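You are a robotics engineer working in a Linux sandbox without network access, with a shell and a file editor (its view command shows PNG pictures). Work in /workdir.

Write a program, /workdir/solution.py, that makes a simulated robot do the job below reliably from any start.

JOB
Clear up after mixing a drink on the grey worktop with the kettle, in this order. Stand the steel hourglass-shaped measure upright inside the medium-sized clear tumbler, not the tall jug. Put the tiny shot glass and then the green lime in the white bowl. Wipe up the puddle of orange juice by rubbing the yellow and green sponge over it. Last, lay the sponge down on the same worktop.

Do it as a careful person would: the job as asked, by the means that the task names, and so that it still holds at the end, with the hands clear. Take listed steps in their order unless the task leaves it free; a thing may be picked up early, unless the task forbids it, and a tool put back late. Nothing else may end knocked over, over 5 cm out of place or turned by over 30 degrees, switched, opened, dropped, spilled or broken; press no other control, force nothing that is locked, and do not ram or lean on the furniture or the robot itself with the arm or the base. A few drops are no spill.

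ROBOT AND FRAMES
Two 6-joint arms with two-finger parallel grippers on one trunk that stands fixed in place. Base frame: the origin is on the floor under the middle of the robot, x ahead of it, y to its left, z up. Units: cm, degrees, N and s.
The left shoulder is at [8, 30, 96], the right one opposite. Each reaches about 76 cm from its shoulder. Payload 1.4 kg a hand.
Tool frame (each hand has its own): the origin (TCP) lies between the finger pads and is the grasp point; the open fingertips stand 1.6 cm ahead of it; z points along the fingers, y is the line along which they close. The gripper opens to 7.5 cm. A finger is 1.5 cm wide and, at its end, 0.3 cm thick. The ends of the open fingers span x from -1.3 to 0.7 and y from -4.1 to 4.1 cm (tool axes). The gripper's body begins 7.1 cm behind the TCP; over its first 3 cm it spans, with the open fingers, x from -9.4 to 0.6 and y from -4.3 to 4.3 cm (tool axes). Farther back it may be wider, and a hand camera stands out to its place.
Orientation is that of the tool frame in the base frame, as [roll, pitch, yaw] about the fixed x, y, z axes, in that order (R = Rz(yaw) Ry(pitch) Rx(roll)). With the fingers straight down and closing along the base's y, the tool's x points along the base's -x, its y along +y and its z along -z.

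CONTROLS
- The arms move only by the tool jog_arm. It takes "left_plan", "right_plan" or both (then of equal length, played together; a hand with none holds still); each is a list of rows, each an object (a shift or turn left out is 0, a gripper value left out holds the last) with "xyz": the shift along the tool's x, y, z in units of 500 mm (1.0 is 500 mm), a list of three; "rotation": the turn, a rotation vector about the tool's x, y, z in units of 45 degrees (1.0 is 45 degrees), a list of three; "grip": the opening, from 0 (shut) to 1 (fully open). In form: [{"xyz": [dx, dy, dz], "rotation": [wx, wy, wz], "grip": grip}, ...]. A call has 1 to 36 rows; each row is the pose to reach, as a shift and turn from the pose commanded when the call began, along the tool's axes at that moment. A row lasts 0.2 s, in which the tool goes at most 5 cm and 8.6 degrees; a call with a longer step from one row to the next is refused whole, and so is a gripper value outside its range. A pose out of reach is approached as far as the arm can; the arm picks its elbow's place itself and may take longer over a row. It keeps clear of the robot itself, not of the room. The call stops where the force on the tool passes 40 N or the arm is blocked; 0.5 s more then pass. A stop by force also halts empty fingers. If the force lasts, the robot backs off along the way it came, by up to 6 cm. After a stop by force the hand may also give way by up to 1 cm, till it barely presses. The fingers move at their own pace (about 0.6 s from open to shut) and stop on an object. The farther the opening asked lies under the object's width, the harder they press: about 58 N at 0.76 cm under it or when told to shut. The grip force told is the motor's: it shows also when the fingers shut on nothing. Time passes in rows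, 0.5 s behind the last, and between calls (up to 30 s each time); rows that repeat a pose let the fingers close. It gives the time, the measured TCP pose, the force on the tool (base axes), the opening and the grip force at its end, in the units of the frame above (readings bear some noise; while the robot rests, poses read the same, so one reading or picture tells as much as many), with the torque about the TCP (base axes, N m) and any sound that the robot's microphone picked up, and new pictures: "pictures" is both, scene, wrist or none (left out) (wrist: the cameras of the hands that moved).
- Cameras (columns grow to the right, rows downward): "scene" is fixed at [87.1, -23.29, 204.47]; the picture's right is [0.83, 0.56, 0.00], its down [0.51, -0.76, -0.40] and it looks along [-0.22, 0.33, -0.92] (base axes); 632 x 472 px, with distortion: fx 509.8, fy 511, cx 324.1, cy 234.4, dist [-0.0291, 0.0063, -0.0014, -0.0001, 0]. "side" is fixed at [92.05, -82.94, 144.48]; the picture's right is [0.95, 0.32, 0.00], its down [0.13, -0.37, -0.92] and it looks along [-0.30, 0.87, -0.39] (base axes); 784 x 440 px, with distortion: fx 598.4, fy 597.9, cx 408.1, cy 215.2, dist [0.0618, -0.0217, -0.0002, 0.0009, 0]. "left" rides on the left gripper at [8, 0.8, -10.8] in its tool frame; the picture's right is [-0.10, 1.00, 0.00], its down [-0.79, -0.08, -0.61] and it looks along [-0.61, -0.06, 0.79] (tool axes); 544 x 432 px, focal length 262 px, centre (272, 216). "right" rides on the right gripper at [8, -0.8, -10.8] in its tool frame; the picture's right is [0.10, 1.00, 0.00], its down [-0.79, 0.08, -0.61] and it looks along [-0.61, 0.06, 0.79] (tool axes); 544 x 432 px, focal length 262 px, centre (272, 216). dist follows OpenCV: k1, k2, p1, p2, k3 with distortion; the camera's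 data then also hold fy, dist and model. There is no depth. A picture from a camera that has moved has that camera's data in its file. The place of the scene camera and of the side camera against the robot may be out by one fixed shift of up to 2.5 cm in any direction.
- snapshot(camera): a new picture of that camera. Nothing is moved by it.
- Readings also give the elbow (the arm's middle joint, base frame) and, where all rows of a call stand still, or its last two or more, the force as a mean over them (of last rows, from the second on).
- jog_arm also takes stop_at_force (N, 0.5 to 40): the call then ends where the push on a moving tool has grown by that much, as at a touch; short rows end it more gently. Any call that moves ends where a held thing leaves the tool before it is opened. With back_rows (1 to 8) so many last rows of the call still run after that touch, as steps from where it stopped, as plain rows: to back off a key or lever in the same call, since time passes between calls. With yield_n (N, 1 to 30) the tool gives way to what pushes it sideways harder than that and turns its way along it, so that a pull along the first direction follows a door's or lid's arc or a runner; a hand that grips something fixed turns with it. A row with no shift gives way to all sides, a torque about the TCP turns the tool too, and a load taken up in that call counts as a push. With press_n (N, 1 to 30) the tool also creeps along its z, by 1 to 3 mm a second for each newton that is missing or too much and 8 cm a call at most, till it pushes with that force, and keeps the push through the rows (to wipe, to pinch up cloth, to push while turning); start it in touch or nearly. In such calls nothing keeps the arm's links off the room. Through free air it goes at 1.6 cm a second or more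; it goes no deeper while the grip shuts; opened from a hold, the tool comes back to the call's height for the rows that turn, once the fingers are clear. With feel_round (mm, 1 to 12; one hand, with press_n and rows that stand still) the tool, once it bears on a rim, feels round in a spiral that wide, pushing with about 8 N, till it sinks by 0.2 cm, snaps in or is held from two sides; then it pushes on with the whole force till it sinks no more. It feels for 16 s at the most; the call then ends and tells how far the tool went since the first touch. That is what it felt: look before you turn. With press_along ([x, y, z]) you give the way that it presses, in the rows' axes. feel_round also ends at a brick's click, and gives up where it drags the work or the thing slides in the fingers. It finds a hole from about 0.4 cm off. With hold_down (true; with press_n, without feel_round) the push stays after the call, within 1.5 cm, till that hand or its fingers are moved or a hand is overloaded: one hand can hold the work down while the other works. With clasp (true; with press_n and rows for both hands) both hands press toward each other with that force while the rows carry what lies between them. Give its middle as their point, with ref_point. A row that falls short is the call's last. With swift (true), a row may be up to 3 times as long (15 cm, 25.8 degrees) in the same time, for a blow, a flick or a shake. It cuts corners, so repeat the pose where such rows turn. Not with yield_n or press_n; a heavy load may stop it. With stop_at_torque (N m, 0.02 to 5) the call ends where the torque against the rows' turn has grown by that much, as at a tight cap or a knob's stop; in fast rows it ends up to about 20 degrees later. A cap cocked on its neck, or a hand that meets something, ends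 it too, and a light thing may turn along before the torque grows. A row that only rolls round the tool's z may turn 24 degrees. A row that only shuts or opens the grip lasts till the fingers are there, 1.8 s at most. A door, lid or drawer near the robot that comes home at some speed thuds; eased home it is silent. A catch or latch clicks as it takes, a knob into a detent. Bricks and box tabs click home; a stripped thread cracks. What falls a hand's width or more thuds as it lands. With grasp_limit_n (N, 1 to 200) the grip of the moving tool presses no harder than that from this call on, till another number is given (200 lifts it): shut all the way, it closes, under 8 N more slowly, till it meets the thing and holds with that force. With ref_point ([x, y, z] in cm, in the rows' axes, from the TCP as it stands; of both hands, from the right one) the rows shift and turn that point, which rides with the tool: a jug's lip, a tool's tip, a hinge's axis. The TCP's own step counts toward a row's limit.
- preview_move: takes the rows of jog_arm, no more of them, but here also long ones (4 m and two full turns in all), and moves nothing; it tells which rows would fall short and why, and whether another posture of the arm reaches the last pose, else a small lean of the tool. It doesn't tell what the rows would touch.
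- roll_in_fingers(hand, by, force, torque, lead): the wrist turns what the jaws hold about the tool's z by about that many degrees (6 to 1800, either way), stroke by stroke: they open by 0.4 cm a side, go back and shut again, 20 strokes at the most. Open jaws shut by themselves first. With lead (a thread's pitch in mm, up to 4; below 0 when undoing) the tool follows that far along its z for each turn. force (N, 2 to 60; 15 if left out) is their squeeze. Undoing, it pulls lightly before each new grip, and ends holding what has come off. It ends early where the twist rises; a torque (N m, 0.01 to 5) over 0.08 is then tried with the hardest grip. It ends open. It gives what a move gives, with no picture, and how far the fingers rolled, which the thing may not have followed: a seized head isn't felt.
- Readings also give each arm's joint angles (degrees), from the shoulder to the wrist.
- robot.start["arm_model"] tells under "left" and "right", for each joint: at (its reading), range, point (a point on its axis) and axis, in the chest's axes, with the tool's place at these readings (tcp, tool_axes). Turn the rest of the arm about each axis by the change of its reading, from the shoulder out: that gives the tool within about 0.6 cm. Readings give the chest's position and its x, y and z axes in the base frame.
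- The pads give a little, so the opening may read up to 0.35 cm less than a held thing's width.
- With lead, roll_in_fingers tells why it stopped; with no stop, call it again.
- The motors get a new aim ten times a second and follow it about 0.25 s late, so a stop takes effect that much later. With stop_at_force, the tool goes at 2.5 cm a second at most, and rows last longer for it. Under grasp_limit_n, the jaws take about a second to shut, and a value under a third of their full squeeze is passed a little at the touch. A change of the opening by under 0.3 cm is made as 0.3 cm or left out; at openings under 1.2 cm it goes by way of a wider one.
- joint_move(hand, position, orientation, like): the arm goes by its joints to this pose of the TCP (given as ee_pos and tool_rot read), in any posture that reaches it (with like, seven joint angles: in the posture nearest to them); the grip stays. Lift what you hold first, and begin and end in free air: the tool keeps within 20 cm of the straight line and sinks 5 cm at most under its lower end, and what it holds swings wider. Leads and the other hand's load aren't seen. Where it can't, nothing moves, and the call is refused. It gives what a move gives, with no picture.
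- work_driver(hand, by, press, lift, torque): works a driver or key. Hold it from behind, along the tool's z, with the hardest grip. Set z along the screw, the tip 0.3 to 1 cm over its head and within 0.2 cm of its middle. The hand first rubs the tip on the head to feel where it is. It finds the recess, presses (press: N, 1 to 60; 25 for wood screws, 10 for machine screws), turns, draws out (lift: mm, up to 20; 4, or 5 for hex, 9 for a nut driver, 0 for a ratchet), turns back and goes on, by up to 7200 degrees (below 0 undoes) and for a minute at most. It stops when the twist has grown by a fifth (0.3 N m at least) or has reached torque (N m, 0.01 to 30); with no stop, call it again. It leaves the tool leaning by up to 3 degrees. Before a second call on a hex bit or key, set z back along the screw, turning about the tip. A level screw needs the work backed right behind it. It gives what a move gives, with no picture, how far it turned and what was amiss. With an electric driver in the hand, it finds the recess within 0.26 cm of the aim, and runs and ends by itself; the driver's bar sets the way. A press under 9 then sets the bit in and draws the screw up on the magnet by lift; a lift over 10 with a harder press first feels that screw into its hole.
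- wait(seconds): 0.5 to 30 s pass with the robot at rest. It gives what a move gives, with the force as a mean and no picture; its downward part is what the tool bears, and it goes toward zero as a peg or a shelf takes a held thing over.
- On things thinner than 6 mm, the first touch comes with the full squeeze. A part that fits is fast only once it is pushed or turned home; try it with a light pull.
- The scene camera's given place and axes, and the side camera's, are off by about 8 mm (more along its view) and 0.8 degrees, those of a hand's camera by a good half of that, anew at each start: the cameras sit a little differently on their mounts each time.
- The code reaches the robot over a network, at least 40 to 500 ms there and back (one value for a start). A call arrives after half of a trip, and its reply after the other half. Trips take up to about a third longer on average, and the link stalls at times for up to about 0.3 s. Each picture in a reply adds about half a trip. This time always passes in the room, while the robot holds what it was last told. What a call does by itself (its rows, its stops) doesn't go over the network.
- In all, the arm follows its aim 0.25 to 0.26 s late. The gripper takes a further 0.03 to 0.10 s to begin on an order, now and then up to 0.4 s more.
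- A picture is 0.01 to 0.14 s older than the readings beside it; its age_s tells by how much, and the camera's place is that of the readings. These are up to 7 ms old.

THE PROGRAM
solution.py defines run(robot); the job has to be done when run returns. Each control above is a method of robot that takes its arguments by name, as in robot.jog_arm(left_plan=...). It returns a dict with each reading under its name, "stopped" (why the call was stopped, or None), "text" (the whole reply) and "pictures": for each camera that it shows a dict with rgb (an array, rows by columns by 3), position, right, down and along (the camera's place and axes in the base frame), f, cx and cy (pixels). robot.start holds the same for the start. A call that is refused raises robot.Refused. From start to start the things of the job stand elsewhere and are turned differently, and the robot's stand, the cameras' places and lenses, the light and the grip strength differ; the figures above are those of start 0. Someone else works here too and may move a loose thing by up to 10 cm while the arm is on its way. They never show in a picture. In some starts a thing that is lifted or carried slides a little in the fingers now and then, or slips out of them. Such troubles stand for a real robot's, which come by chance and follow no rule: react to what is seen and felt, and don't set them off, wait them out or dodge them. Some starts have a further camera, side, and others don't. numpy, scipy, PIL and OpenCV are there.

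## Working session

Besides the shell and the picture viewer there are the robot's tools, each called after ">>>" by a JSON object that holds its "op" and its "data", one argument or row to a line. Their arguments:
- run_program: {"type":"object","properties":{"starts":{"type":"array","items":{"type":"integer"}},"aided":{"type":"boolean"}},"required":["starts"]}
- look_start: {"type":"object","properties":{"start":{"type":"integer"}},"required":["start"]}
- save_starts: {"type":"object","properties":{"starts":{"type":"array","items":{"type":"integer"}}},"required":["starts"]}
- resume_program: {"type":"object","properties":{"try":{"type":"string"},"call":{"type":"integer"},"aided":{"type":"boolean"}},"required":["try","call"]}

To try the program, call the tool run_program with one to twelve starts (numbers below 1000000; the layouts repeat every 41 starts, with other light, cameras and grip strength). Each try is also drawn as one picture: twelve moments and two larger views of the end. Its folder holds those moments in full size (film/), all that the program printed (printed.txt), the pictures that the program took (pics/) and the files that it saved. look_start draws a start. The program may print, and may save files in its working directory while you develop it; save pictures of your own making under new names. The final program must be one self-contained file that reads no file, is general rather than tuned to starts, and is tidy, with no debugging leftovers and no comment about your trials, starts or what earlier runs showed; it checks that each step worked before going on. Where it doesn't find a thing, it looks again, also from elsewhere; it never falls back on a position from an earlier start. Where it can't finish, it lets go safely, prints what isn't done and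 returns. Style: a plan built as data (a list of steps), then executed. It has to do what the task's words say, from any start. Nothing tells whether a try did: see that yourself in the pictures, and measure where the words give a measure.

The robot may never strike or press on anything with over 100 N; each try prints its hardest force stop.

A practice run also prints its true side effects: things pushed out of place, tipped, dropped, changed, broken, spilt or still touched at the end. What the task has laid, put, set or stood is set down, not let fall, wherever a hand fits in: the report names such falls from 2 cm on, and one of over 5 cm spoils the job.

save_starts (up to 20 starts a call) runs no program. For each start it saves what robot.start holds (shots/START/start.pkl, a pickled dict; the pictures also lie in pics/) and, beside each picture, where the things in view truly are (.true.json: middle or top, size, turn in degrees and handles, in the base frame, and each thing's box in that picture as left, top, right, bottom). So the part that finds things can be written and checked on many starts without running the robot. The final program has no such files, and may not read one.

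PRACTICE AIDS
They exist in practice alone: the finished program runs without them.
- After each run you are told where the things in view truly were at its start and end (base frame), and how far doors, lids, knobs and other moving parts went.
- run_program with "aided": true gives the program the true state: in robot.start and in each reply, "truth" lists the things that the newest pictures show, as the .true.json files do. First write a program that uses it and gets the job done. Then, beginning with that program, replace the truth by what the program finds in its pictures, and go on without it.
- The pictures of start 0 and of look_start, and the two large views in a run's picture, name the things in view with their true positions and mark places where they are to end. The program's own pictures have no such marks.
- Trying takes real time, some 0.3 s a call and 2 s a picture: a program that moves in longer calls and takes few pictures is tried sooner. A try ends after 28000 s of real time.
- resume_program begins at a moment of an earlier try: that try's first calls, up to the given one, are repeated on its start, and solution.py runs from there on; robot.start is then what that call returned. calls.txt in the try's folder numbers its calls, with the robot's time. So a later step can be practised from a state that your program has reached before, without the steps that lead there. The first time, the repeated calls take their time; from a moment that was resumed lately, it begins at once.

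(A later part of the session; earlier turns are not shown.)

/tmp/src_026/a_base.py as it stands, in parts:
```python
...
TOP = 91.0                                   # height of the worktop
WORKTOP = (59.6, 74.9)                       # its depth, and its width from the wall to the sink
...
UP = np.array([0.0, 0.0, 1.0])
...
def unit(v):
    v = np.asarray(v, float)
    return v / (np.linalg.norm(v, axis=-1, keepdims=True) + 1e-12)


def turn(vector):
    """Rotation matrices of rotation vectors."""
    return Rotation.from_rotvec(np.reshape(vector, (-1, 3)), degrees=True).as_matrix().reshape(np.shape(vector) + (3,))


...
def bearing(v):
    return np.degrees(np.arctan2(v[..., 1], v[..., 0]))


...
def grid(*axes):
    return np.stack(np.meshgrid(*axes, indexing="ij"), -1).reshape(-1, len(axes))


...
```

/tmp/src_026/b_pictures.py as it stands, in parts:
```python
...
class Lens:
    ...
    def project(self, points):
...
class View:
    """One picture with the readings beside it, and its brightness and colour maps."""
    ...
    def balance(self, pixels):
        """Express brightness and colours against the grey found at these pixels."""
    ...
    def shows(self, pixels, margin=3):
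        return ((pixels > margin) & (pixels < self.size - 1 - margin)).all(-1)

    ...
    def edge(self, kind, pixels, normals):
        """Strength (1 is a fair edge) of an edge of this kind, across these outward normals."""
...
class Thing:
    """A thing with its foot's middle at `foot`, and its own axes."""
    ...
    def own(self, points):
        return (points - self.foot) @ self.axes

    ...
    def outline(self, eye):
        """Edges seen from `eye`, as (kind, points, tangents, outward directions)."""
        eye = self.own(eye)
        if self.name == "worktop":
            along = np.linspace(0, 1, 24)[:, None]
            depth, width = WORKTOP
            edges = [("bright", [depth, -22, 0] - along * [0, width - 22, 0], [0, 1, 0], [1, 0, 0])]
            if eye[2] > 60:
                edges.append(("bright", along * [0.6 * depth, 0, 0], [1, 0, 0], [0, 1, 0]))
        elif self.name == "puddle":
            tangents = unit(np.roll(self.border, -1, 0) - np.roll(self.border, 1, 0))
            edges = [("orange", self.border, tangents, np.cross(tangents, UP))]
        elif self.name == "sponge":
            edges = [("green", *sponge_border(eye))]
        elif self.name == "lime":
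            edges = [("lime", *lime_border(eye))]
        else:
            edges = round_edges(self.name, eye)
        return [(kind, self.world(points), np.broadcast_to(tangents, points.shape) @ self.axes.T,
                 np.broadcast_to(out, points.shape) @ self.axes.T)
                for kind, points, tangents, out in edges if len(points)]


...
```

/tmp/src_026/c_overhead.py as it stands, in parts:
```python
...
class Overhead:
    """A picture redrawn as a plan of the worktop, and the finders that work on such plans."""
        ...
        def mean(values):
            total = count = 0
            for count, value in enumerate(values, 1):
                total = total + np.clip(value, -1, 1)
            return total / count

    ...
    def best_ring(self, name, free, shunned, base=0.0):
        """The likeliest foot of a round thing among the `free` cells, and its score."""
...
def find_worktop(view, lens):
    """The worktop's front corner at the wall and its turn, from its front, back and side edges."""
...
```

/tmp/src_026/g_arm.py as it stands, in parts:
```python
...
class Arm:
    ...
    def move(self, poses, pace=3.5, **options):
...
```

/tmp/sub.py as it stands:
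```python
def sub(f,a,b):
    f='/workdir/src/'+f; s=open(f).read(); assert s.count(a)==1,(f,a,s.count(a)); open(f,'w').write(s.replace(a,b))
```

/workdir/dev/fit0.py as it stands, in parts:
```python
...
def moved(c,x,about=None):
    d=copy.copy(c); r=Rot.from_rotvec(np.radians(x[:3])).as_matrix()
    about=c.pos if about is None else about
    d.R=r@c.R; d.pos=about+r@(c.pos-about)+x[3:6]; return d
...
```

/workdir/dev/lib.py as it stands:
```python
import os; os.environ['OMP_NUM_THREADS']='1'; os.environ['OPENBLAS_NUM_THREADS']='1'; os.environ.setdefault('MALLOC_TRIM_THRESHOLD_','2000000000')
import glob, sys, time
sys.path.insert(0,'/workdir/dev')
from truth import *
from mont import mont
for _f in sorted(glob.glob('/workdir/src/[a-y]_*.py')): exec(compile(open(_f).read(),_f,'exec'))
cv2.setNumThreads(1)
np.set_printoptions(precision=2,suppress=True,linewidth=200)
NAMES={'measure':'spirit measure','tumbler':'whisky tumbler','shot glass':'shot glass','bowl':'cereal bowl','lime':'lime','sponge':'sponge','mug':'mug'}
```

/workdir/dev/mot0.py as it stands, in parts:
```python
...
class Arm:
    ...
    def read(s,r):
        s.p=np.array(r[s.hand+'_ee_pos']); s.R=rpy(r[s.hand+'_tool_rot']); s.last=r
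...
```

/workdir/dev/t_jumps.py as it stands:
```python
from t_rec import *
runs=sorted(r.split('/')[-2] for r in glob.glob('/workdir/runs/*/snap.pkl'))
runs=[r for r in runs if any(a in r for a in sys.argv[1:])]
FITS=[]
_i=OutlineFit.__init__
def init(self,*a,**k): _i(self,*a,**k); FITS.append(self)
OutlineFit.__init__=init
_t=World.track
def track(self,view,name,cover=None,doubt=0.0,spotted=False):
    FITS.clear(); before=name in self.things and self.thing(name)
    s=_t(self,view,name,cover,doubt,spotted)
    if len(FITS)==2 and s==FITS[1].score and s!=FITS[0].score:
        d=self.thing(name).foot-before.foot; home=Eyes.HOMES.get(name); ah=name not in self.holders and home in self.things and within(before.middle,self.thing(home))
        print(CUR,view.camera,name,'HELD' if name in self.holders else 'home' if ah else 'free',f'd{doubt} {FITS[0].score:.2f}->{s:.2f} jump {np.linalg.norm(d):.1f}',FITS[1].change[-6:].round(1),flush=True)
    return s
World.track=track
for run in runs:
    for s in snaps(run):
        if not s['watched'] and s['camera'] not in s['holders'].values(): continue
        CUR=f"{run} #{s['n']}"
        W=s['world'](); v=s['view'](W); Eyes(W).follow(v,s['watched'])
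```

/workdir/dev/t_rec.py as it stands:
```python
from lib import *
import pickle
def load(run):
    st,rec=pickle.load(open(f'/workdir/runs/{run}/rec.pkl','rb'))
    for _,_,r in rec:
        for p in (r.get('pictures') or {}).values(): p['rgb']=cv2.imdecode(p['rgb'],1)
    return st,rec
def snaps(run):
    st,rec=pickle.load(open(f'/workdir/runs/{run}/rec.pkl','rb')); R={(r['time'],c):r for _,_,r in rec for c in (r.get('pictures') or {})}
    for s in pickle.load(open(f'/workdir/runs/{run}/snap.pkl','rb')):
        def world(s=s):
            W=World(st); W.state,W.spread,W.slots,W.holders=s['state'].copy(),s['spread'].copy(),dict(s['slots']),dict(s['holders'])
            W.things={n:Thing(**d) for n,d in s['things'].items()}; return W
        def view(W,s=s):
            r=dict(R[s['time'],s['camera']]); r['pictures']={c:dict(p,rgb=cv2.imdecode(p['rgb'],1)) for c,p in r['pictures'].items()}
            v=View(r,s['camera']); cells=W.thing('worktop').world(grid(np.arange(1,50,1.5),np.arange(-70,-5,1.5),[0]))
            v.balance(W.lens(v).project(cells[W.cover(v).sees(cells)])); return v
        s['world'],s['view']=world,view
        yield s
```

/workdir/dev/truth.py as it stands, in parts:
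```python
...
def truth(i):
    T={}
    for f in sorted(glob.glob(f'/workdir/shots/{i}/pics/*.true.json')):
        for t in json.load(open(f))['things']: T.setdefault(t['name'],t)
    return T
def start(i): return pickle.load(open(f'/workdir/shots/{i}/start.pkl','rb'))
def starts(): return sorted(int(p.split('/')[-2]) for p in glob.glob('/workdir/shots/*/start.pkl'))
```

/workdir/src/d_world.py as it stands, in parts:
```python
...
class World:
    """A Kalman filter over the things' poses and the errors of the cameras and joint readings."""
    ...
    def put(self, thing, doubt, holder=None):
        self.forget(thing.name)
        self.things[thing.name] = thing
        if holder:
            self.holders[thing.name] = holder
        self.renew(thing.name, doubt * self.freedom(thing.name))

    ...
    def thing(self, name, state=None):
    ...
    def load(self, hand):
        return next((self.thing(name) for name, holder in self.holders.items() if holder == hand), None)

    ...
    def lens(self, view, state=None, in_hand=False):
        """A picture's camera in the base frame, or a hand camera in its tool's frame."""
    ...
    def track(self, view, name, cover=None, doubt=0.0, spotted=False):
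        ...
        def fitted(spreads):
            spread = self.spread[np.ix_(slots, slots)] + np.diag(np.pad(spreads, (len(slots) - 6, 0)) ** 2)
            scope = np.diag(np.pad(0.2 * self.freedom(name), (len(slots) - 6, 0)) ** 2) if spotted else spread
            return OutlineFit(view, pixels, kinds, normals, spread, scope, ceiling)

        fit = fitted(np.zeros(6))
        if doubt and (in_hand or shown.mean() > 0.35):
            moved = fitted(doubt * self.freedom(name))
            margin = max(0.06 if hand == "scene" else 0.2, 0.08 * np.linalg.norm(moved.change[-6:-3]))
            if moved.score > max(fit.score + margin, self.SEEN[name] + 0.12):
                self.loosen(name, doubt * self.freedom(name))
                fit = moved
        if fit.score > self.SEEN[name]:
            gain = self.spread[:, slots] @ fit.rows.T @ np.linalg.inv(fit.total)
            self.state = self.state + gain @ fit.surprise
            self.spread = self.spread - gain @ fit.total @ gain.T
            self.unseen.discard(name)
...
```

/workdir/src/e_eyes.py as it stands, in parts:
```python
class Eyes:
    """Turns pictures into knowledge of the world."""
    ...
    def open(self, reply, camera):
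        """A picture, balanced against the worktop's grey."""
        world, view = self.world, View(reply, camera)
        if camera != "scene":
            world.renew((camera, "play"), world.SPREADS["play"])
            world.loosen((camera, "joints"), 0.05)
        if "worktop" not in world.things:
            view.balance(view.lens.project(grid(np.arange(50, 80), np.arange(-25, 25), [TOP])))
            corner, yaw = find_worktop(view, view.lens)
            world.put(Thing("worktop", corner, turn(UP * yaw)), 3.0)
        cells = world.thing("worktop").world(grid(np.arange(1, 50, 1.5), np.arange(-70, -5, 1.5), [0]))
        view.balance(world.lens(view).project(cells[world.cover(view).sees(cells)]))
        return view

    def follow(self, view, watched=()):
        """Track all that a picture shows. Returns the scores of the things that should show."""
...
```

View /workdir/v/m.png

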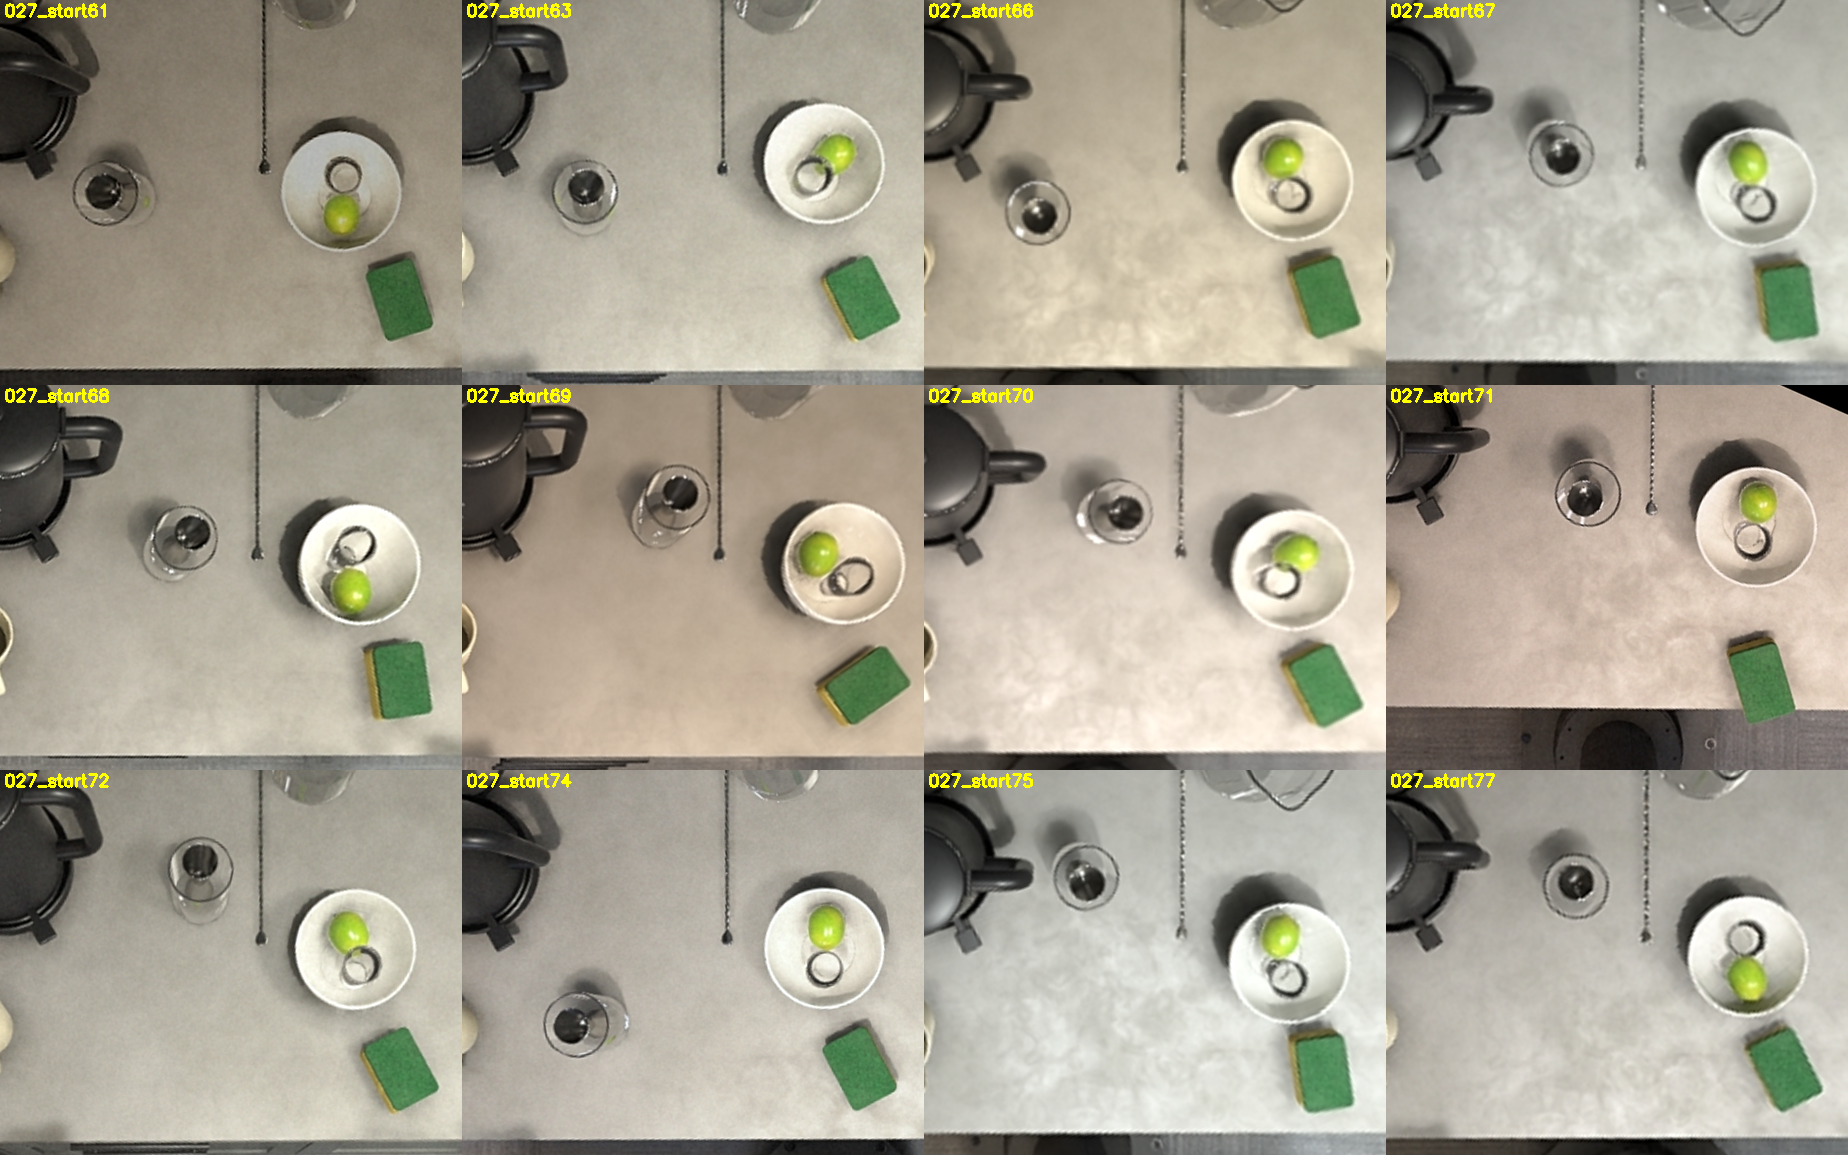

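```bash
cd /workdir; tail -32 runs/027_start71/log.txt | cut -c1-190; grep -v "^ *[0-9]* t" runs/027_start77/log.txt | head -12 | cut -c1-330; cd dev; python3 t_jumps.py 027_start77 | head -5
```

```text
 99 t232 r to [51.3 -5.6 96.6] L36 err [0.2 -1.2 3.8] mm [-0.0 -0.3 0.1] F [-4.2 -3.2 -1.9] gap 3.45 
  #36 scene lim58 bow60 wor61 mea66 tum93 sho66 
  #37 right pud64 lim35 bow79 sho31  J[2.3 -0.4 1.0 0.3 0.1 0.2] held [1.5 -0.0 2.1][-33.1 0.1 -46.7]
102 t236 r to [51.3 -5.6 96.6] L35 err [0.0 0.6 1.3] mm [-0.2 0.0 0.2] F [-3.5 -2.7 -0.9] gap 3.45 
  #38 right pud69 lim30 bow76 mea39 sho38  J[2.3 -0.4 1.0 0.4 0.1 0.2] held [1.5 -0.0 2.1][-33.1 0.1 -46.7]
104 t238 r to [51.3 -5.6 96.6] L35 err [0.4 1.1 -1.1] mm [-0.0 0.3 -0.2] F [3.9 2.1 0.9] gap 3.45 
105 t240 r to [51.3 -5.6 94.6] L35 err [0.3 0.6 -2.1] mm [0.1 0.1 -0.2] F [0.6 0.2 1.8] gap 3.45 
106 t241 r to [51.3 -5.6 94.1] L36 err [1.1 0.8 0.2] mm [0.3 -0.3 -0.2] F [3.1 1.5 3.0] gap 3.45 
109 t260 r to [51.3 -5.6 96.6] L35 err [-2.9 -1.5 0.5] mm [0.2 0.4 -0.0] F [-7.0 -5.6 -3.9] gap 3.45 
== make_way  
110 t263 r to [44.4 -20.5 96.6] L35 err [-2.5 -1.7 -2.1] mm [-0.4 0.1 0.1] F [3.2 1.9 0.4] gap 3.45 
  #39 scene JUICE seen 1.00 wet 0 
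== survey
  #40 scene wor61 lim58 bow59 mea66 tum93 sho67 
== set_down  
113 t268 r to [44.4 -17.5 96.6] L35 err [-0.6 0.3 0.8] mm [0.4 0.1 0.3] F [-2.6 -3.1 -0.8] gap 3.45 
  #41 scene lim58 bow60 wor60 mea66 tum93 sho67 
  #42 right bow78  J[2.2 -0.4 1.0 0.4 0.1 0.3] held [1.5 -0.0 2.1][-33.1 0.1 -46.7]
116 t271 r to [44.4 -17.5 96.6] L35 err [-1.0 0.3 -0.5] mm [0.1 0.1 -0.0] F [1.0 -0.7 2.0] gap 3.45 
  #43 right bow79  J[2.2 -0.4 1.0 0.3 0.0 0.4] held [1.5 -0.0 2.1][-33.1 0.1 -46.7]
118 t273 r to [44.4 -17.5 96.6] L35 err [-1.7 -0.1 -1.9] mm [0.1 0.4 -0.0] F [-0.8 -1.3 0.4] gap 3.45 
119 t275 r to [44.4 -17.5 94.6] L36 err [1.0 0.6 0.5] mm [0.2 -0.2 -0.0] F [0.3 -0.5 2.2] gap 3.45 
120 t276 r to [44.4 -17.5 94.1] L36 err [2.1 1.1 2.6] mm [0.3 -0.7 -0.1] F [-1.9 -0.9 1.6] gap 3.45 
121 t277 r to [44.4 -17.5 94.1] L36 err [2.0 1.0 1.7] mm [0.3 -0.6 -0.1] F [-2.8 -1.1 1.4] gap 3.45 
122 t278 r to [44.4 -17.5 94.1] L36 err [2.0 0.9 1.8] mm [0.3 -0.6 -0.1] F [0.0 -0.4 2.9] gap 3.45 
123 t280 r to [44.4 -17.5 93.6] L36 err [2.4 0.1 5.5] mm [0.3 -0.7 -0.1] F [-0.5 -0.8 4.6] gap 3.45 
124 grip  {'grip': 1.0} gaps 4.95 7.46 0.3 0.0 
125 t284 r to [42.9 -18.1 100.7] L35 err [-3.4 -2.2 -2.4] mm [-0.5 1.3 -0.1] F [0.1 0.1 -2.4] gap 7.46 
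== survey
126 t286 r to [28.5 -30.0 111.1] L45 err [-1.2 0.2 0.2] mm [-0.3 -0.3 0.2] F [0.4 1.6 1.9] gap 7.46 
  #44 scene wor60 lim58 spo74 bow59 mea66 tum93 sho67  spo>[44.8 -17.4 91.0]
cpu 53.979764896
  #1 scene wor81  wor>[36.8 56.1 91.0]
  #2 scene FIND ['puddle', 'lime', 'sponge', 'bowl', 'kettle', 'mug', 'tumbler', 'shot glass', 'measure'] -> pud[44.5 3.6 91.0] lim[38.6 13.3 91.0] spo[38.0 -17.2 91.0] bow[57.6 -5.8 91.0] ket[70.2 40.5 91.0] mug[48.5 43.4 91.0] tum[66.0 15.8 91.0] sho[47.8 19.4 91.0] mea[36.7 24.1 91.0]  wor>[36.3 55.7 91.0]
== tour left
  #3 left pud71 wor83 lim73 spo65 bow78 mea74 tum62 sho47  J[0.2 -1.7 2.2 -0.3 -0.0 -0.2] wor>[37.5 56.0 91.0] pud>[45.4 3.9 91.0] lim>[39.6 13.5 91.0] spo>[39.0 -16.9 91.0] bow>[58.3 -5.7 91.0] tum>[66.9 15.9 91.0] sho>[48.6 19.5 91.0] mea>[37.6 24.3 91.0]
  #4 left pud66 wor82 lim69 spo70 bow81 tum83 sho55  J[0.3 -1.7 2.1 -0.3 -0.0 -0.2]
== tour right
  #5 right pud62 wor67 lim68 spo69 bow42 mea23 tum54 sho57  J[2.0 1.2 -2.0 -0.3 0.0 -0.0] spo>[39.4 -16.7 91.0]
  #6 right pud67 wor74 lim69 bow58 mea64 tum70 sho50  J[1.9 1.1 -2.2 -0.3 0.0 -0.1]
== survey
  #7 scene pud73 wor82 lim77 spo75 bow59 mea79 tum89 sho79  mea>[41.6 25.7 91.0]
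== take measure 
  #8 scene pud73 lim77 spo75 bow60 wor82 mea37 tum89 sho79  bow>[58.6 -5.3 91.0]
027_start77 #7 scene measure free d1.0 0.47->0.79 jump 4.0 [3.8 1.4 0.  0.  0.  0. ]
027_start77 #16 right measure free d1.0 -0.06->0.67 jump 4.1 [-3.9 -1.4  0.   0.   0.   0. ]
027_start77 #43 scene shot glass home d1.0 0.47->0.68 jump 0.5 [0.4 0.3 0.  0.  0.  0. ]
```

```bash
cd /workdir; grep -v "^ *[0-9]* t" runs/027_start71/log.txt | head -12 | cut -c1-330; python3 - <<'E'
import cv2,numpy as np
a=[cv2.imread(f'runs/027_start71/ov/{n}.jpg') for n in ('002_scene','044_scene')]+[cv2.imread('runs/027_start77/ov/007_scene.jpg')]
h=max(x.shape[0] for x in a)
cv2.imwrite('v/m.png',np.hstack([np.pad(x,((0,h-x.shape[0]),(0,0),(0,0))) for x in a]))
E
python3 - <<'E'
import glob,re
for f in sorted(glob.glob('/workdir/runs/02[0-9]_*/log.txt')+glob.glob('/workdir/runs/01[89]_*/log.txt')):
    t=open(f).read(); w=re.findall(r'wor>\[([-\d.]+) ([-\d.]+)',t); s=re.findall(r'#\d+ scene.*?wor(\d+)',t)
    if w and (abs((float(w[-1][0])-36+2.5)%5-2.5)>1 or min(map(int,s[:3]))<68): print(f.split('/')[-2],w[0],w[-1],s[:4])
E
```

```text
  #1 scene wor70  wor>[36.6 47.3 91.0]
  #2 scene FIND ['puddle', 'lime', 'sponge', 'bowl', 'kettle', 'mug', 'tumbler', 'shot glass', 'measure'] -> pud[51.7 -5.2 91.0] lim[44.2 4.0 91.0] spo[44.7 -16.3 91.0] bow[65.8 -15.3 91.0] ket[77.2 31.7 91.0] mug[54.9 34.7 91.0] tum[69.9 5.5 91.0] sho[57.0 3.1 91.0] mea[50.0 15.3 91.0]  wor>[36.2 46.8 91.0]
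== tour left
  #3 left pud73 wor71 lim72 spo64 bow69 mea69 tum63 sho42  J[-3.0 0.9 0.2 0.4 0.1 0.1] pud>[51.2 -5.5 91.0] spo>[44.3 -16.6 91.0] bow>[65.3 -15.6 91.0] tum>[69.4 5.3 91.0] sho>[56.5 2.8 91.0] mea>[49.5 15.1 91.0]
  #4 left pud73 wor41 lim73 spo70 bow70 mea71 tum66 sho53  J[-3.2 0.9 0.1 0.4 0.2 -0.1] wor>[36.0 46.4 91.0]
== tour right
  #5 right pud73 wor68 lim72 spo67 bow52 mea25 tum54 sho62  J[3.3 -0.1 1.6 0.1 0.4 0.6] lim>[43.8 3.6 91.0]
  #6 right pud70 wor71 lim72 spo67 bow70 mea53 tum40 sho62  J[3.4 -0.6 1.3 0.2 0.4 0.6]
== survey
  #7 scene pud71 wor59 lim74 spo75 bow66 mea71 tum94 sho71 
== take measure 
  #8 scene pud72 lim74 spo75 bow69 wor61 mea67 tum94 sho71 
018_start14 ('36.9', '55.8') ('37.3', '55.6') ['82', '86', '86', '86']
019_start31 ('38.5', '55.4') ('37.1', '55.8') ['79', '81', '81', '81']
019_start36 ('33.9', '58.9') ('33.2', '56.7') ['62', '59', '59', '60']
019_start38 ('38.2', '52.2') ('37.4', '51.7') ['80', '81', '77', '80']
019_start39 ('34.3', '56.4') ('34.0', '55.9') ['71', '63', '62', '63']
020_start42 ('38.5', '65.9') ('37.4', '66.1') ['78', '79', '79', '79']
020_start89 ('34.6', '57.8') ('35.8', '55.8') ['64', '73', '75', '73']
020_start98 ('47.6', '55.6') ('47.0', '56.0') ['67', '75', '75', '76']
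024_start14 ('36.8', '55.8') ('37.3', '55.7') ['82', '86', '86', '86']
025_start14 ('36.8', '55.8') ('37.4', '55.7') ['82', '86', '86', '86']
026_start52 ('35.1', '56.4') ('36.7', '55.7') ['64', '82', '82', '82']
026_start54 ('38.1', '41.1') ('37.2', '40.1') ['83', '82', '82', '82']
026_start65 ('36.5', '57.5') ('37.1', '55.8') ['68', '86', '86', '86']
027_start70 ('37.0', '56.6') ('37.3', '55.8') ['76', '77', '76', '76']
027_start71 ('36.6', '47.3') ('36.0', '46.4') ['70', '59', '61', '62']
027_start72 ('39.0', '56.4') ('37.2', '56.2') ['81', '79', '79', '79']
027_start74 ('37.9', '57.3') ('37.5', '55.6') ['78', '80', '79', '80']
```

View /workdir/v/m.png

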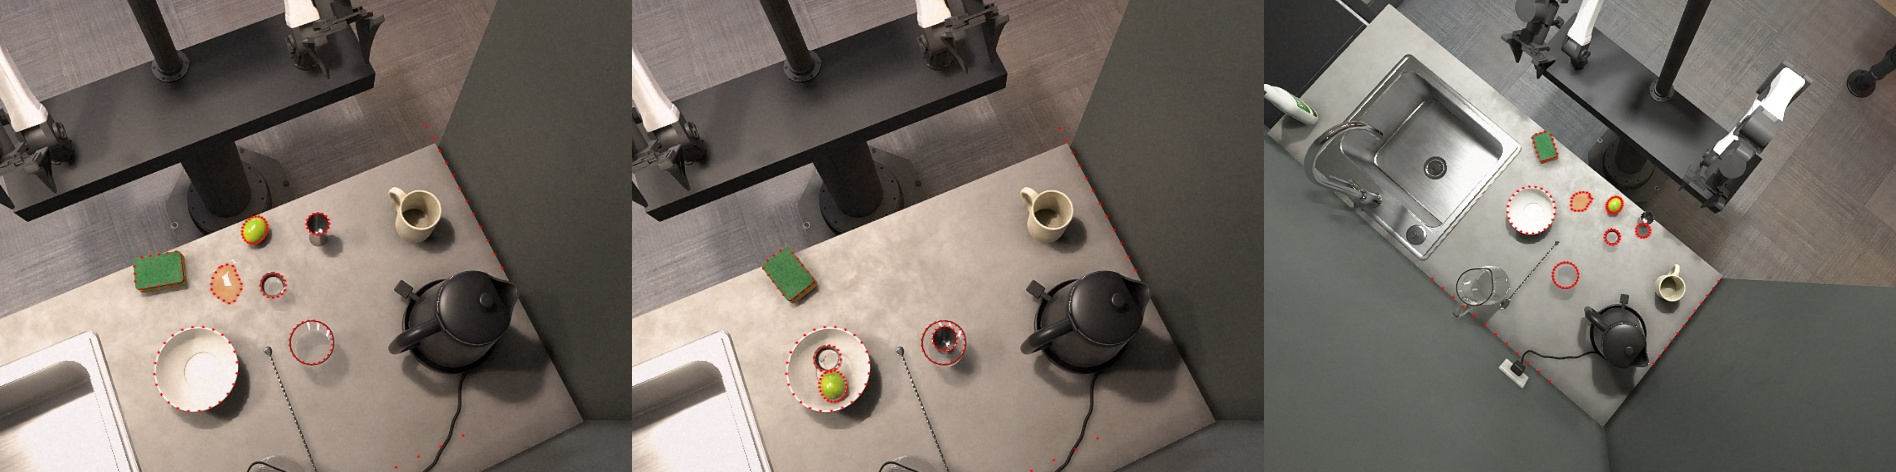

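```bash
cd /workdir; cat dev/truth.py; ls shots | tr '\n' ' '; ls runs/027_start71; python3 -c "
import json,glob
print(open(glob.glob('shots/1/pics/*scene*.true.json')[0]).read()[:100]); d=json.load(open(glob.glob('shots/1/pics/*scene*.true.json')[0])); print([x for x in (d if isinstance(d,list) else d['things']) if 'worktop' in str(x)][:1])"
```

```text
import json,glob,pickle,os
import numpy as np
def truth(i):
    T={}
    for f in sorted(glob.glob(f'/workdir/shots/{i}/pics/*.true.json')):
        for t in json.load(open(f))['things']: T.setdefault(t['name'],t)
    return T
def start(i): return pickle.load(open(f'/workdir/shots/{i}/start.pkl','rb'))
def starts(): return sorted(int(p.split('/')[-2]) for p in glob.glob('/workdir/shots/*/start.pkl'))
0 1 10 11 12 13 14 15 16 17 18 19 2 20 22 23 24 25 26 27 28 29 3 30 31 32 33 34 35 36 37 38 39 4 5 6 7 8 9 calls.txt
film
film.png
log.txt
ov
pics
printed.txt
rec.pkl
snap.pkl
solution.py
{"time_s": 0.0, "things": [{"name": "spirit measure", "centre": [49.5, 41.4, 95.4], "size": [4.4, 4.
[{'name': 'left wet bar worktop', 'top': [65.8, 28.1, 91.0], 'size': [74.9, 59.6], 'yaw': -90.0}]
```

```bash
cd /workdir; cat > dev/t_wor.py <<'E'
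from t_rec import *
import os
CACHE='/tmp/firsts.pkl'
if not os.path.exists(CACHE):
    F={}
    for i in starts(): F[i]=start(i)
    for p in sorted(glob.glob('/workdir/runs/*/rec.pkl')):
        i=int(p.split('/')[-2].split('start')[1])
        if i in F: continue
        st,rec=pickle.load(open(p,'rb')); r=next((r for _,_,r in rec if 'scene' in (r.get('pictures') or {})),None)
        if r is None: continue
        r=dict(r); r['pictures']={'scene':dict(r['pictures']['scene'],rgb=cv2.imdecode(r['pictures']['scene']['rgb'],1))}; r['arm_model']=st['arm_model']; F[i]=r
    for r in F.values(): r['pictures']={'scene':r['pictures']['scene']}
    pickle.dump(F,open(CACHE,'wb'))
F=pickle.load(open(CACHE,'rb'))
if __name__=='__main__':
  E=[]
  for i,r in sorted(F.items()):
    top=truth(i%41)['left wet bar worktop']; want=np.array(top['top'])+[-29.8,37.45,0]
    v=View(r,'scene'); v.balance(v.lens.project(grid(np.arange(50, 80), np.arange(-25, 25), [TOP])))
    c,yaw=find_worktop(v,v.lens); mid=c+turn(UP*yaw)@[0,-37,0]; e=[mid[0]-want[0],c[1]-want[1],yaw-(top['yaw']+90)]; E.append(e)
    if abs(e[0])>2.2 or abs(e[1])>3 or abs(e[2])>1.6: print(i,np.round(e,1))
  print(len(E),np.mean(E,0),np.std(E,0))
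E
cd dev; python3 t_wor.py
```

```text
1 [-5.  -0.5  1.5]
2 [-2.7  1.   1. ]
3 [-2.6  1.5  1. ]
7 [-2.9 -0.5  0.5]Traceback (most recent call last):
  File "/workdir/dev/t_wor.py", line 19, in <module>
    top=truth(i%41)['left wet bar worktop']; want=np.array(top['top'])+[-29.8,37.45,0]
        ~~~~~~~~~~~^^^^^^^^^^^^^^^^^^^^^^^^
KeyError: 'left wet bar worktop'
```

```bash
cd /workdir/dev; sed -i "s/    top=truth(i%41)\['left wet bar worktop'\]; /    T=truth(i%41); top=next((t for n,t in T.items() if 'worktop' in n and abs(t['size'][0]-74.9)<1),None) or dict(top=np.array(T['mug']['centre'])+[17.8,-24.9,0],yaw=-90); /" t_wor.py; python3 t_wor.py
```

```text
1 [-5.  -0.5  1.5]
2 [-2.7  1.   1. ]
3 [-2.6  1.5  1. ]
7 [-2.9 -0.5  0.5]
10 [-0.5  4.1 -1. ]
13 [-0.3  3.3  0.5]
15 [-4.2  2.3  1. ]
17 [-3.2  1.2 -0.5]
19 [-2.7  0.4 -0.5]
30 [-3.6  0.5 -1. ]
34 [-2.2  0.4 -0.5]
36 [-0.6  3.3  1. ]
45 [-3.1  1.   1. ]
52 [-4.2  0.7  0. ]
58 [-3.   0.4  0. ]
59 [-3.1 -0.3  1. ]
66 [-2.7  0.7 -0.5]
67 [-3.  -0.1  0. ]
75 [-3.8  0.4  0. ]
88 [-2.7  0.9 -0.5]
89 [-3.   2.3  2. ]
81 [-1.53  0.87  0.07] [1.17 1.14 0.71]
```

```bash
cd /workdir/dev; cat > t_wor2.py <<'E'
from t_wor import *
MUG='/tmp/mugs.pkl'; M=pickle.load(open(MUG,'rb')) if os.path.exists(MUG) else {}
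E=[]
for i,r in sorted(F.items()):
    v=View(r,'scene'); v.balance(v.lens.project(grid(np.arange(50, 80), np.arange(-25, 25), [TOP])))
    c,yaw=find_worktop(v,v.lens); Wt=Thing('worktop',c,turn(UP*yaw))
    if i not in M:
        O=Overhead(v,v.lens,Wt); M[i]=O.best_ring('mug',np.ones(O.cells.shape[:2],bool),[])[0]
    m=Wt.own(M[i]); e=[12-m[0],m[1]+12.55,yaw]; E.append(e)
    if abs(e[0])>1.8 or abs(e[1])>2 or abs(e[2])>1.6: print(i,np.round(e,1))
print(len(E),np.mean(E,0),np.std(E,0)); pickle.dump(M,open(MUG,'wb'))
E
python3 t_wor2.py
```

```text
0 [-3.2 -0.1  0.5]
1 [-4.  -0.1  1.5]
2 [-4.  -0.1  1. ]
3 [-3.  -0.4  1. ]
4 [-3.2 -0.1 -0.5]
5 [-2.7  0.1  0.5]
6 [-3.  -0.6 -0.5]
7 [-3.2  0.2  0.5]
8 [-2.3  0.1 -0.5]
9 [-3.5 -0.1  0. ]
10 [-3.  -0.6 -1. ]
11 [-2.8  0.1  0. ]
12 [-2.7 -0.1  0.5]
13 [-3.  -0.3  0.5]
14 [-3.   0.1 -0.5]
15 [-3.7 -0.1  1. ]
16 [-3.   0.4  1. ]
17 [-2.5 -0.1 -0.5]
18 [-3.  -0.1 -0.5]
19 [-3.   0.4 -0.5]
20 [-2.  -0.4 -1. ]
22 [-3.   0.1  0. ]
23 [-2.2 -0.1 -0.5]
24 [-3.5  0.1  1. ]
25 [-2.5  0.4 -0.5]
26 [-3.  -0.1  0. ]
27 [-3.  -0.1  0. ]
28 [-3.2  0.1  0.5]
29 [-3.  -0.1 -0.5]
30 [-2.2 -0.1 -1. ]
31 [-2.7 -0.1 -0.5]
33 [-3.2 -0.1  0. ]
34 [-2.5 -0.1 -0.5]
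35 [-4.2 -0.4  1.5]
36 [-3.  -0.6  1. ]
37 [-2.2 -0.3 -0.5]
38 [-3.  -0.1 -0.5]
39 [-3.2 -0.1  1. ]
42 [-2.7 -0.1 -1. ]
43 [-2.7 -0.1 -1. ]
44 [-3.2 -0.1  0. ]
45 [-3.  -0.1  1. ]
46 [-2.2 -0.1 -0.5]
47 [-3.2 -0.1  0. ]
48 [-3.2 -0.1  0.5]
49 [-3.2 -0.4  0.5]
50 [-3.  -0.1 -0.5]
51 [-3.  -0.1  0.5]
52 [-3.8 -0.1  0. ]
53 [-2.7 -0.4  0.5]
54 [-2.2 -0.1 -1. ]
55 [-3.2 -0.1  0.5]
56 [-2.7  0.1  1. ]
57 [-4.2 -0.1  1. ]
58 [-3.2 -0.1  0. ]
59 [-3.  -0.1  1. ]
60 [-3.2 -0.1  0.5]
61 [-2.5  0.1 -0.5]
63 [-3.5 -0.1  0.5]
64 [-3.2  0.1  0.5]
65 [-3.  -0.1  0. ]
66 [-3.  -0.1 -0.5]
67 [-3.5 -0.1  0. ]
68 [-2.5 -0.1 -0.5]
69 [-3.  -0.1  0. ]
70 [-3.5  0.1  1. ]
71 [-3.  -0.1  0. ]
72 [-3.5 -0.1  0. ]
73 [-3.  -0.1  0.5]
74 [-3.2 -0.1  0. ]
75 [-3.2 -0.1  0. ]
76 [-3.3 -0.1  1. ]
77 [-2.8 -0.4 -1. ]
87 [-2.8 -0.1  0. ]
88 [-2.7 -0.1 -0.5]
89 [-3.8 -0.4  2. ]
91 [-3.  -0.4 -0.5]
98 [-3.   0.4  0. ]
128 [-2.7 -0.1  0.5]
132 [-2.5 -0.1 -1. ]
81 [-3.02 -0.09  0.07] [0.47 0.2  0.71]
```

```bash
cd /workdir/dev; cat > t_wor3.py <<'E'
from t_rec import *
for run in sorted(p.split('/')[-1] for p in glob.glob('/workdir/runs/027_*')):
    s=[s for s in snaps(run) if s['camera']=='scene'][-1]; W=s['world'](); v=s['view'](W); L=W.lens(v); T=W.thing('worktop')
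    def strength(points,out):
        px=L.project(points); e=v.edge('bright',px,unit(L.project(points+out)-px)); return (e*v.shows(px)).sum(-1)/np.maximum(v.shows(px).sum(-1),1), v.shows(px).mean(-1)
    o=[]
    for xs,out in ((np.arange(-8,8,.1),-1),(np.arange(52,70,.1),1)):
        P=T.world(grid(xs,np.linspace(-70,-20,30),[0])).reshape(len(xs),-1,3); e,sh=strength(P,out*T.axes[:,0]); k=e.argmax(); o.append((P[k,:,0].mean(),xs[k],e[k],sh[k]))
    print(run,T.foot.round(1),'yaw %.1f'%bearing(T.axes[:,0]),'front %.1f (%.1f) e%.1f %.1f'%o[0],'back %.1f (%.1f) e%.1f %.1f'%o[1],'depth %.1f'%(o[1][0]-o[0][0]))
E
python3 t_wor3.py; grep -n "WORKTOP\|\"worktop\")\|worktop\.\|\"worktop\"\]" ../src/*.py | cut -c1-190
```

```text
027_start61 [37.  46.4 91. ] yaw -0.1 front 34.8 (-2.1) e16.5 1.0 back 96.5 (59.6) e4.6 1.0 depth 61.7
027_start63 [36.8 55.9 91. ] yaw 0.0 front 34.6 (-2.2) e6.2 1.0 back 96.4 (59.6) e2.9 1.0 depth 61.8
027_start66 [37.4 46.  91. ] yaw -0.1 front 35.0 (-2.3) e13.7 1.0 back 96.9 (59.6) e3.7 1.0 depth 61.9
027_start67 [36.6 45.3 91. ] yaw -0.0 front 34.9 (-1.7) e11.4 1.0 back 96.3 (59.7) e2.6 1.0 depth 61.4
027_start68 [36.7 45.9 91. ] yaw 0.3 front 34.9 (-2.1) e7.0 1.0 back 96.6 (59.6) e2.4 1.0 depth 61.7
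027_start69 [37.3 51.  91. ] yaw -0.2 front 34.8 (-2.3) e6.3 1.0 back 96.7 (59.6) e2.6 1.0 depth 61.9
027_start70 [37.5 55.7 91. ] yaw -0.3 front 35.1 (-2.2) e12.0 1.0 back 96.9 (59.6) e2.8 1.0 depth 61.8
027_start71 [36.3 46.2 91. ] yaw 1.0 front 40.3 (3.3) e10.6 1.0 back 102.9 (65.9) e6.0 0.0 depth 62.6
027_start72 [37.3 56.5 91. ] yaw -0.5 front 34.8 (-2.1) e7.8 1.0 back 96.5 (59.6) e2.8 1.0 depth 61.7
027_start74 [37.7 55.8 91. ] yaw -0.4 front 35.1 (-2.3) e14.7 1.0 back 97.0 (59.6) e4.1 1.0 depth 61.9
027_start75 [41.7 40.6 91. ] yaw 0.1 front 39.7 (-2.1) e11.1 1.0 back 101.4 (59.6) e2.6 1.0 depth 61.7
027_start77 [37.  55.8 91. ] yaw -0.2 front 34.5 (-2.3) e16.4 1.0 back 96.5 (59.7) e3.1 1.0 depth 62.0
../src/a_base.py:19:WORKTOP = (59.6, 74.9)                       # its depth, and its width from the wall to the sink
../src/b_pictures.py:158:            return np.minimum(np.maximum(-x, z), np.minimum(np.maximum(-x - 4, -y), WORKTOP[0] - x))
../src/b_pictures.py:176:            depth, width = WORKTOP
../src/c_overhead.py:11:        self.xs = np.arange(-self.MARGIN, WORKTOP[0], self.STEP)
../src/c_overhead.py:12:        self.ys = np.arange(-WORKTOP[1] - self.MARGIN, 0, self.STEP)
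../src/c_overhead.py:13:        self.cells = worktop.world(grid(self.xs, self.ys, [0])).reshape(len(self.xs), len(self.ys), 3)
../src/c_overhead.py:23:        pixels = self.lens.project(self.worktop.world(grid(xs[::4], ys[::4], [height])))
../src/c_overhead.py:63:        own = self.worktop.own(self.cells)
../src/c_overhead.py:64:        free = free & (own[..., 0] > 0) & (own[..., 0] < WORKTOP[0] - 8) & (own[..., 1] > -WORKTOP[1] - 1) & (own[..., 1] < -2)
../src/c_overhead.py:126:    depth, width = WORKTOP
../src/e_eyes.py:23:        cells = world.thing("worktop").world(grid(np.arange(1, 50, 1.5), np.arange(-70, -5, 1.5), [0]))
../src/e_eyes.py:64:        plan = Overhead(view, world.lens(view), world.thing("worktop"))
../src/e_eyes.py:91:        plan, bowl = Overhead(views[0], world.lens(views[0]), world.thing("worktop")), world.thing("bowl")
../src/e_eyes.py:95:            return np.min([plan.worktop.own(points)[..., 0]] + [thing.distance(points) for thing in others], axis=0)
../src/f_planner.py:209:        clear = self.load_clearance(*poses, move.held, "worktop")
../src/f_planner.py:260:            overhang = np.maximum(3 - self.things["worktop"].own(place)[:, 0], 0).mean() if held else 0
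../src/h_job.py:45:    worktop, room = job.world.thing("worktop"), 7.0 if name == "sponge" else 5.5
../src/h_job.py:46:    feet = worktop.world(grid(np.arange(room, 20, 3), np.arange(room + 1 - WORKTOP[1], -12, 3), [0]))
../src/h_job.py:179:        return self.world.thing("worktop").world([8, 0, 0]) * [1, 0, 1]
../src/h_job.py:258:        if self.world.thing("worktop").own(move.place)[0] < 10:        # not out over the edge
../src/h_job.py:343:        cells = cells[(apart(cells, self.spill) < 9) & (self.world.thing("worktop").own(cells)[:, 0] > 1)]
```

```bash
cd /tmp; cat > e5.py <<'E'
from sub import sub
sub('a_base.py','WORKTOP = (59.6, 74.9)','WORKTOP = (61.8, 74.9)')
sub('b_pictures.py','np.maximum(-x - 4, -y)','np.maximum(-x - 2, -y)')
sub('b_pictures.py','''            if eye[2] > 60:
                edges.append(("bright", along * [0.6 * depth, 0, 0], [1, 0, 0], [0, 1, 0]))
''','''            if eye[2] > 60:
                edges += [("bright", [2, 0, 0] + along * [0.6 * depth, 0, 0], [1, 0, 0], [0, 1, 0]),
                          ("bright", along * [0, 5 - width, 0] - [0, 5, 0], [0, 1, 0], [-1, 0, 0])]
''')
sub('c_overhead.py','free & (own[..., 0] > 0) &','free & (own[..., 0] > 1) &')
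sub('c_overhead.py','self.xs = np.arange(-self.MARGIN, WORKTOP[0], self.STEP)','self.xs = np.arange(-self.MARGIN, WORKTOP[0], self.STEP)')
sub('f_planner.py','np.maximum(3 - self.things["worktop"]','np.maximum(5 - self.things["worktop"]')
sub('h_job.py','np.arange(room, 20, 3)','np.arange(room + 2, 22, 3)')
sub('h_job.py','world([8, 0, 0])','world([10, 0, 0])')
sub('h_job.py','own(move.place)[0] < 10:','own(move.place)[0] < 12:')
sub('e_eyes.py','np.arange(1, 50, 1.5)','np.arange(3, 52, 1.5)')
sub('e_eyes.py','''world.put(Thing("worktop", corner, turn(UP * yaw)), 3.0)''','''world.put(Thing("worktop", corner, turn(UP * yaw)), 3.0)''')
sub('d_world.py','0.08 * np.linalg.norm(moved.change[-6:-3])','0.13 * np.linalg.norm(moved.change[-6:-3])')
E
python3 e5.py; cd /workdir/dev; cat > t_wor2.py <<'E'
from t_wor import *
MUG='/tmp/mugs.pkl'; M=pickle.load(open(MUG,'rb'))
E=[];E2=[]
for i,r in sorted(F.items()):
    r=dict(r); st=dict(r); st.setdefault('chest position',r['chest position'])
    W=World(st); Ey=Eyes(W); v=Ey.open(r,'scene'); Wt=W.thing('worktop')
    m=Wt.own(M[i]); e=[15-m[0],m[1]+12.55,bearing(Wt.axes[:,0])]; E.append(e)
    sc=Ey.follow(v); Wt=W.thing('worktop'); m=Wt.own(M[i]); e2=[15-m[0],m[1]+12.55,bearing(Wt.axes[:,0])]; E2.append(e2)
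    if abs(e[0])>.9 or abs(e[1])>1 or abs(e[2])>1.6 or abs(e2[0])>1.2 or sc['worktop']<.7: print(i,np.round(e,1),np.round(e2,1),sc)
print(len(E),np.mean(E,0),np.std(E,0),np.mean(E2,0),np.std(E2,0))
E
python3 t_wor2.py
```

```text
0 [ 0.1 -0.3  0. ] [ 0.6  1.3 -0. ] {'worktop': 0.6493844985961914}
8 [ 0.7  0.1 -0.5] [ 0.6 -1.4  0.2] {'worktop': 0.6899403929710388}
19 [ 0.   0.1 -0.5] [ 0.9  0.4 -0.8] {'worktop': 0.6116896867752075}
23 [ 1.  -0.1 -0.5] [ 0.6 -0.4  0.2] {'worktop': 0.8321064710617065}
25 [0.5 0.2 0. ] [ 0.  -0.3  0.1] {'worktop': 0.6910400390625}
30 [ 0.8 -0.1 -1. ] [ 1.4  0.1 -0.2] {'worktop': 0.6993240714073181}
72 [ 0.  -0.2 -1. ] [-1.3  1.  -0.8] {'worktop': 0.8118508458137512}
89 [-0.1 -0.2  1.5] [0.6 1.6 1.3] {'worktop': 0.6438153982162476}
81 [ 0.24 -0.11 -0.1 ] [0.34 0.19 0.64] [0.19 0.41 0.02] [0.49 0.59 0.48]
```

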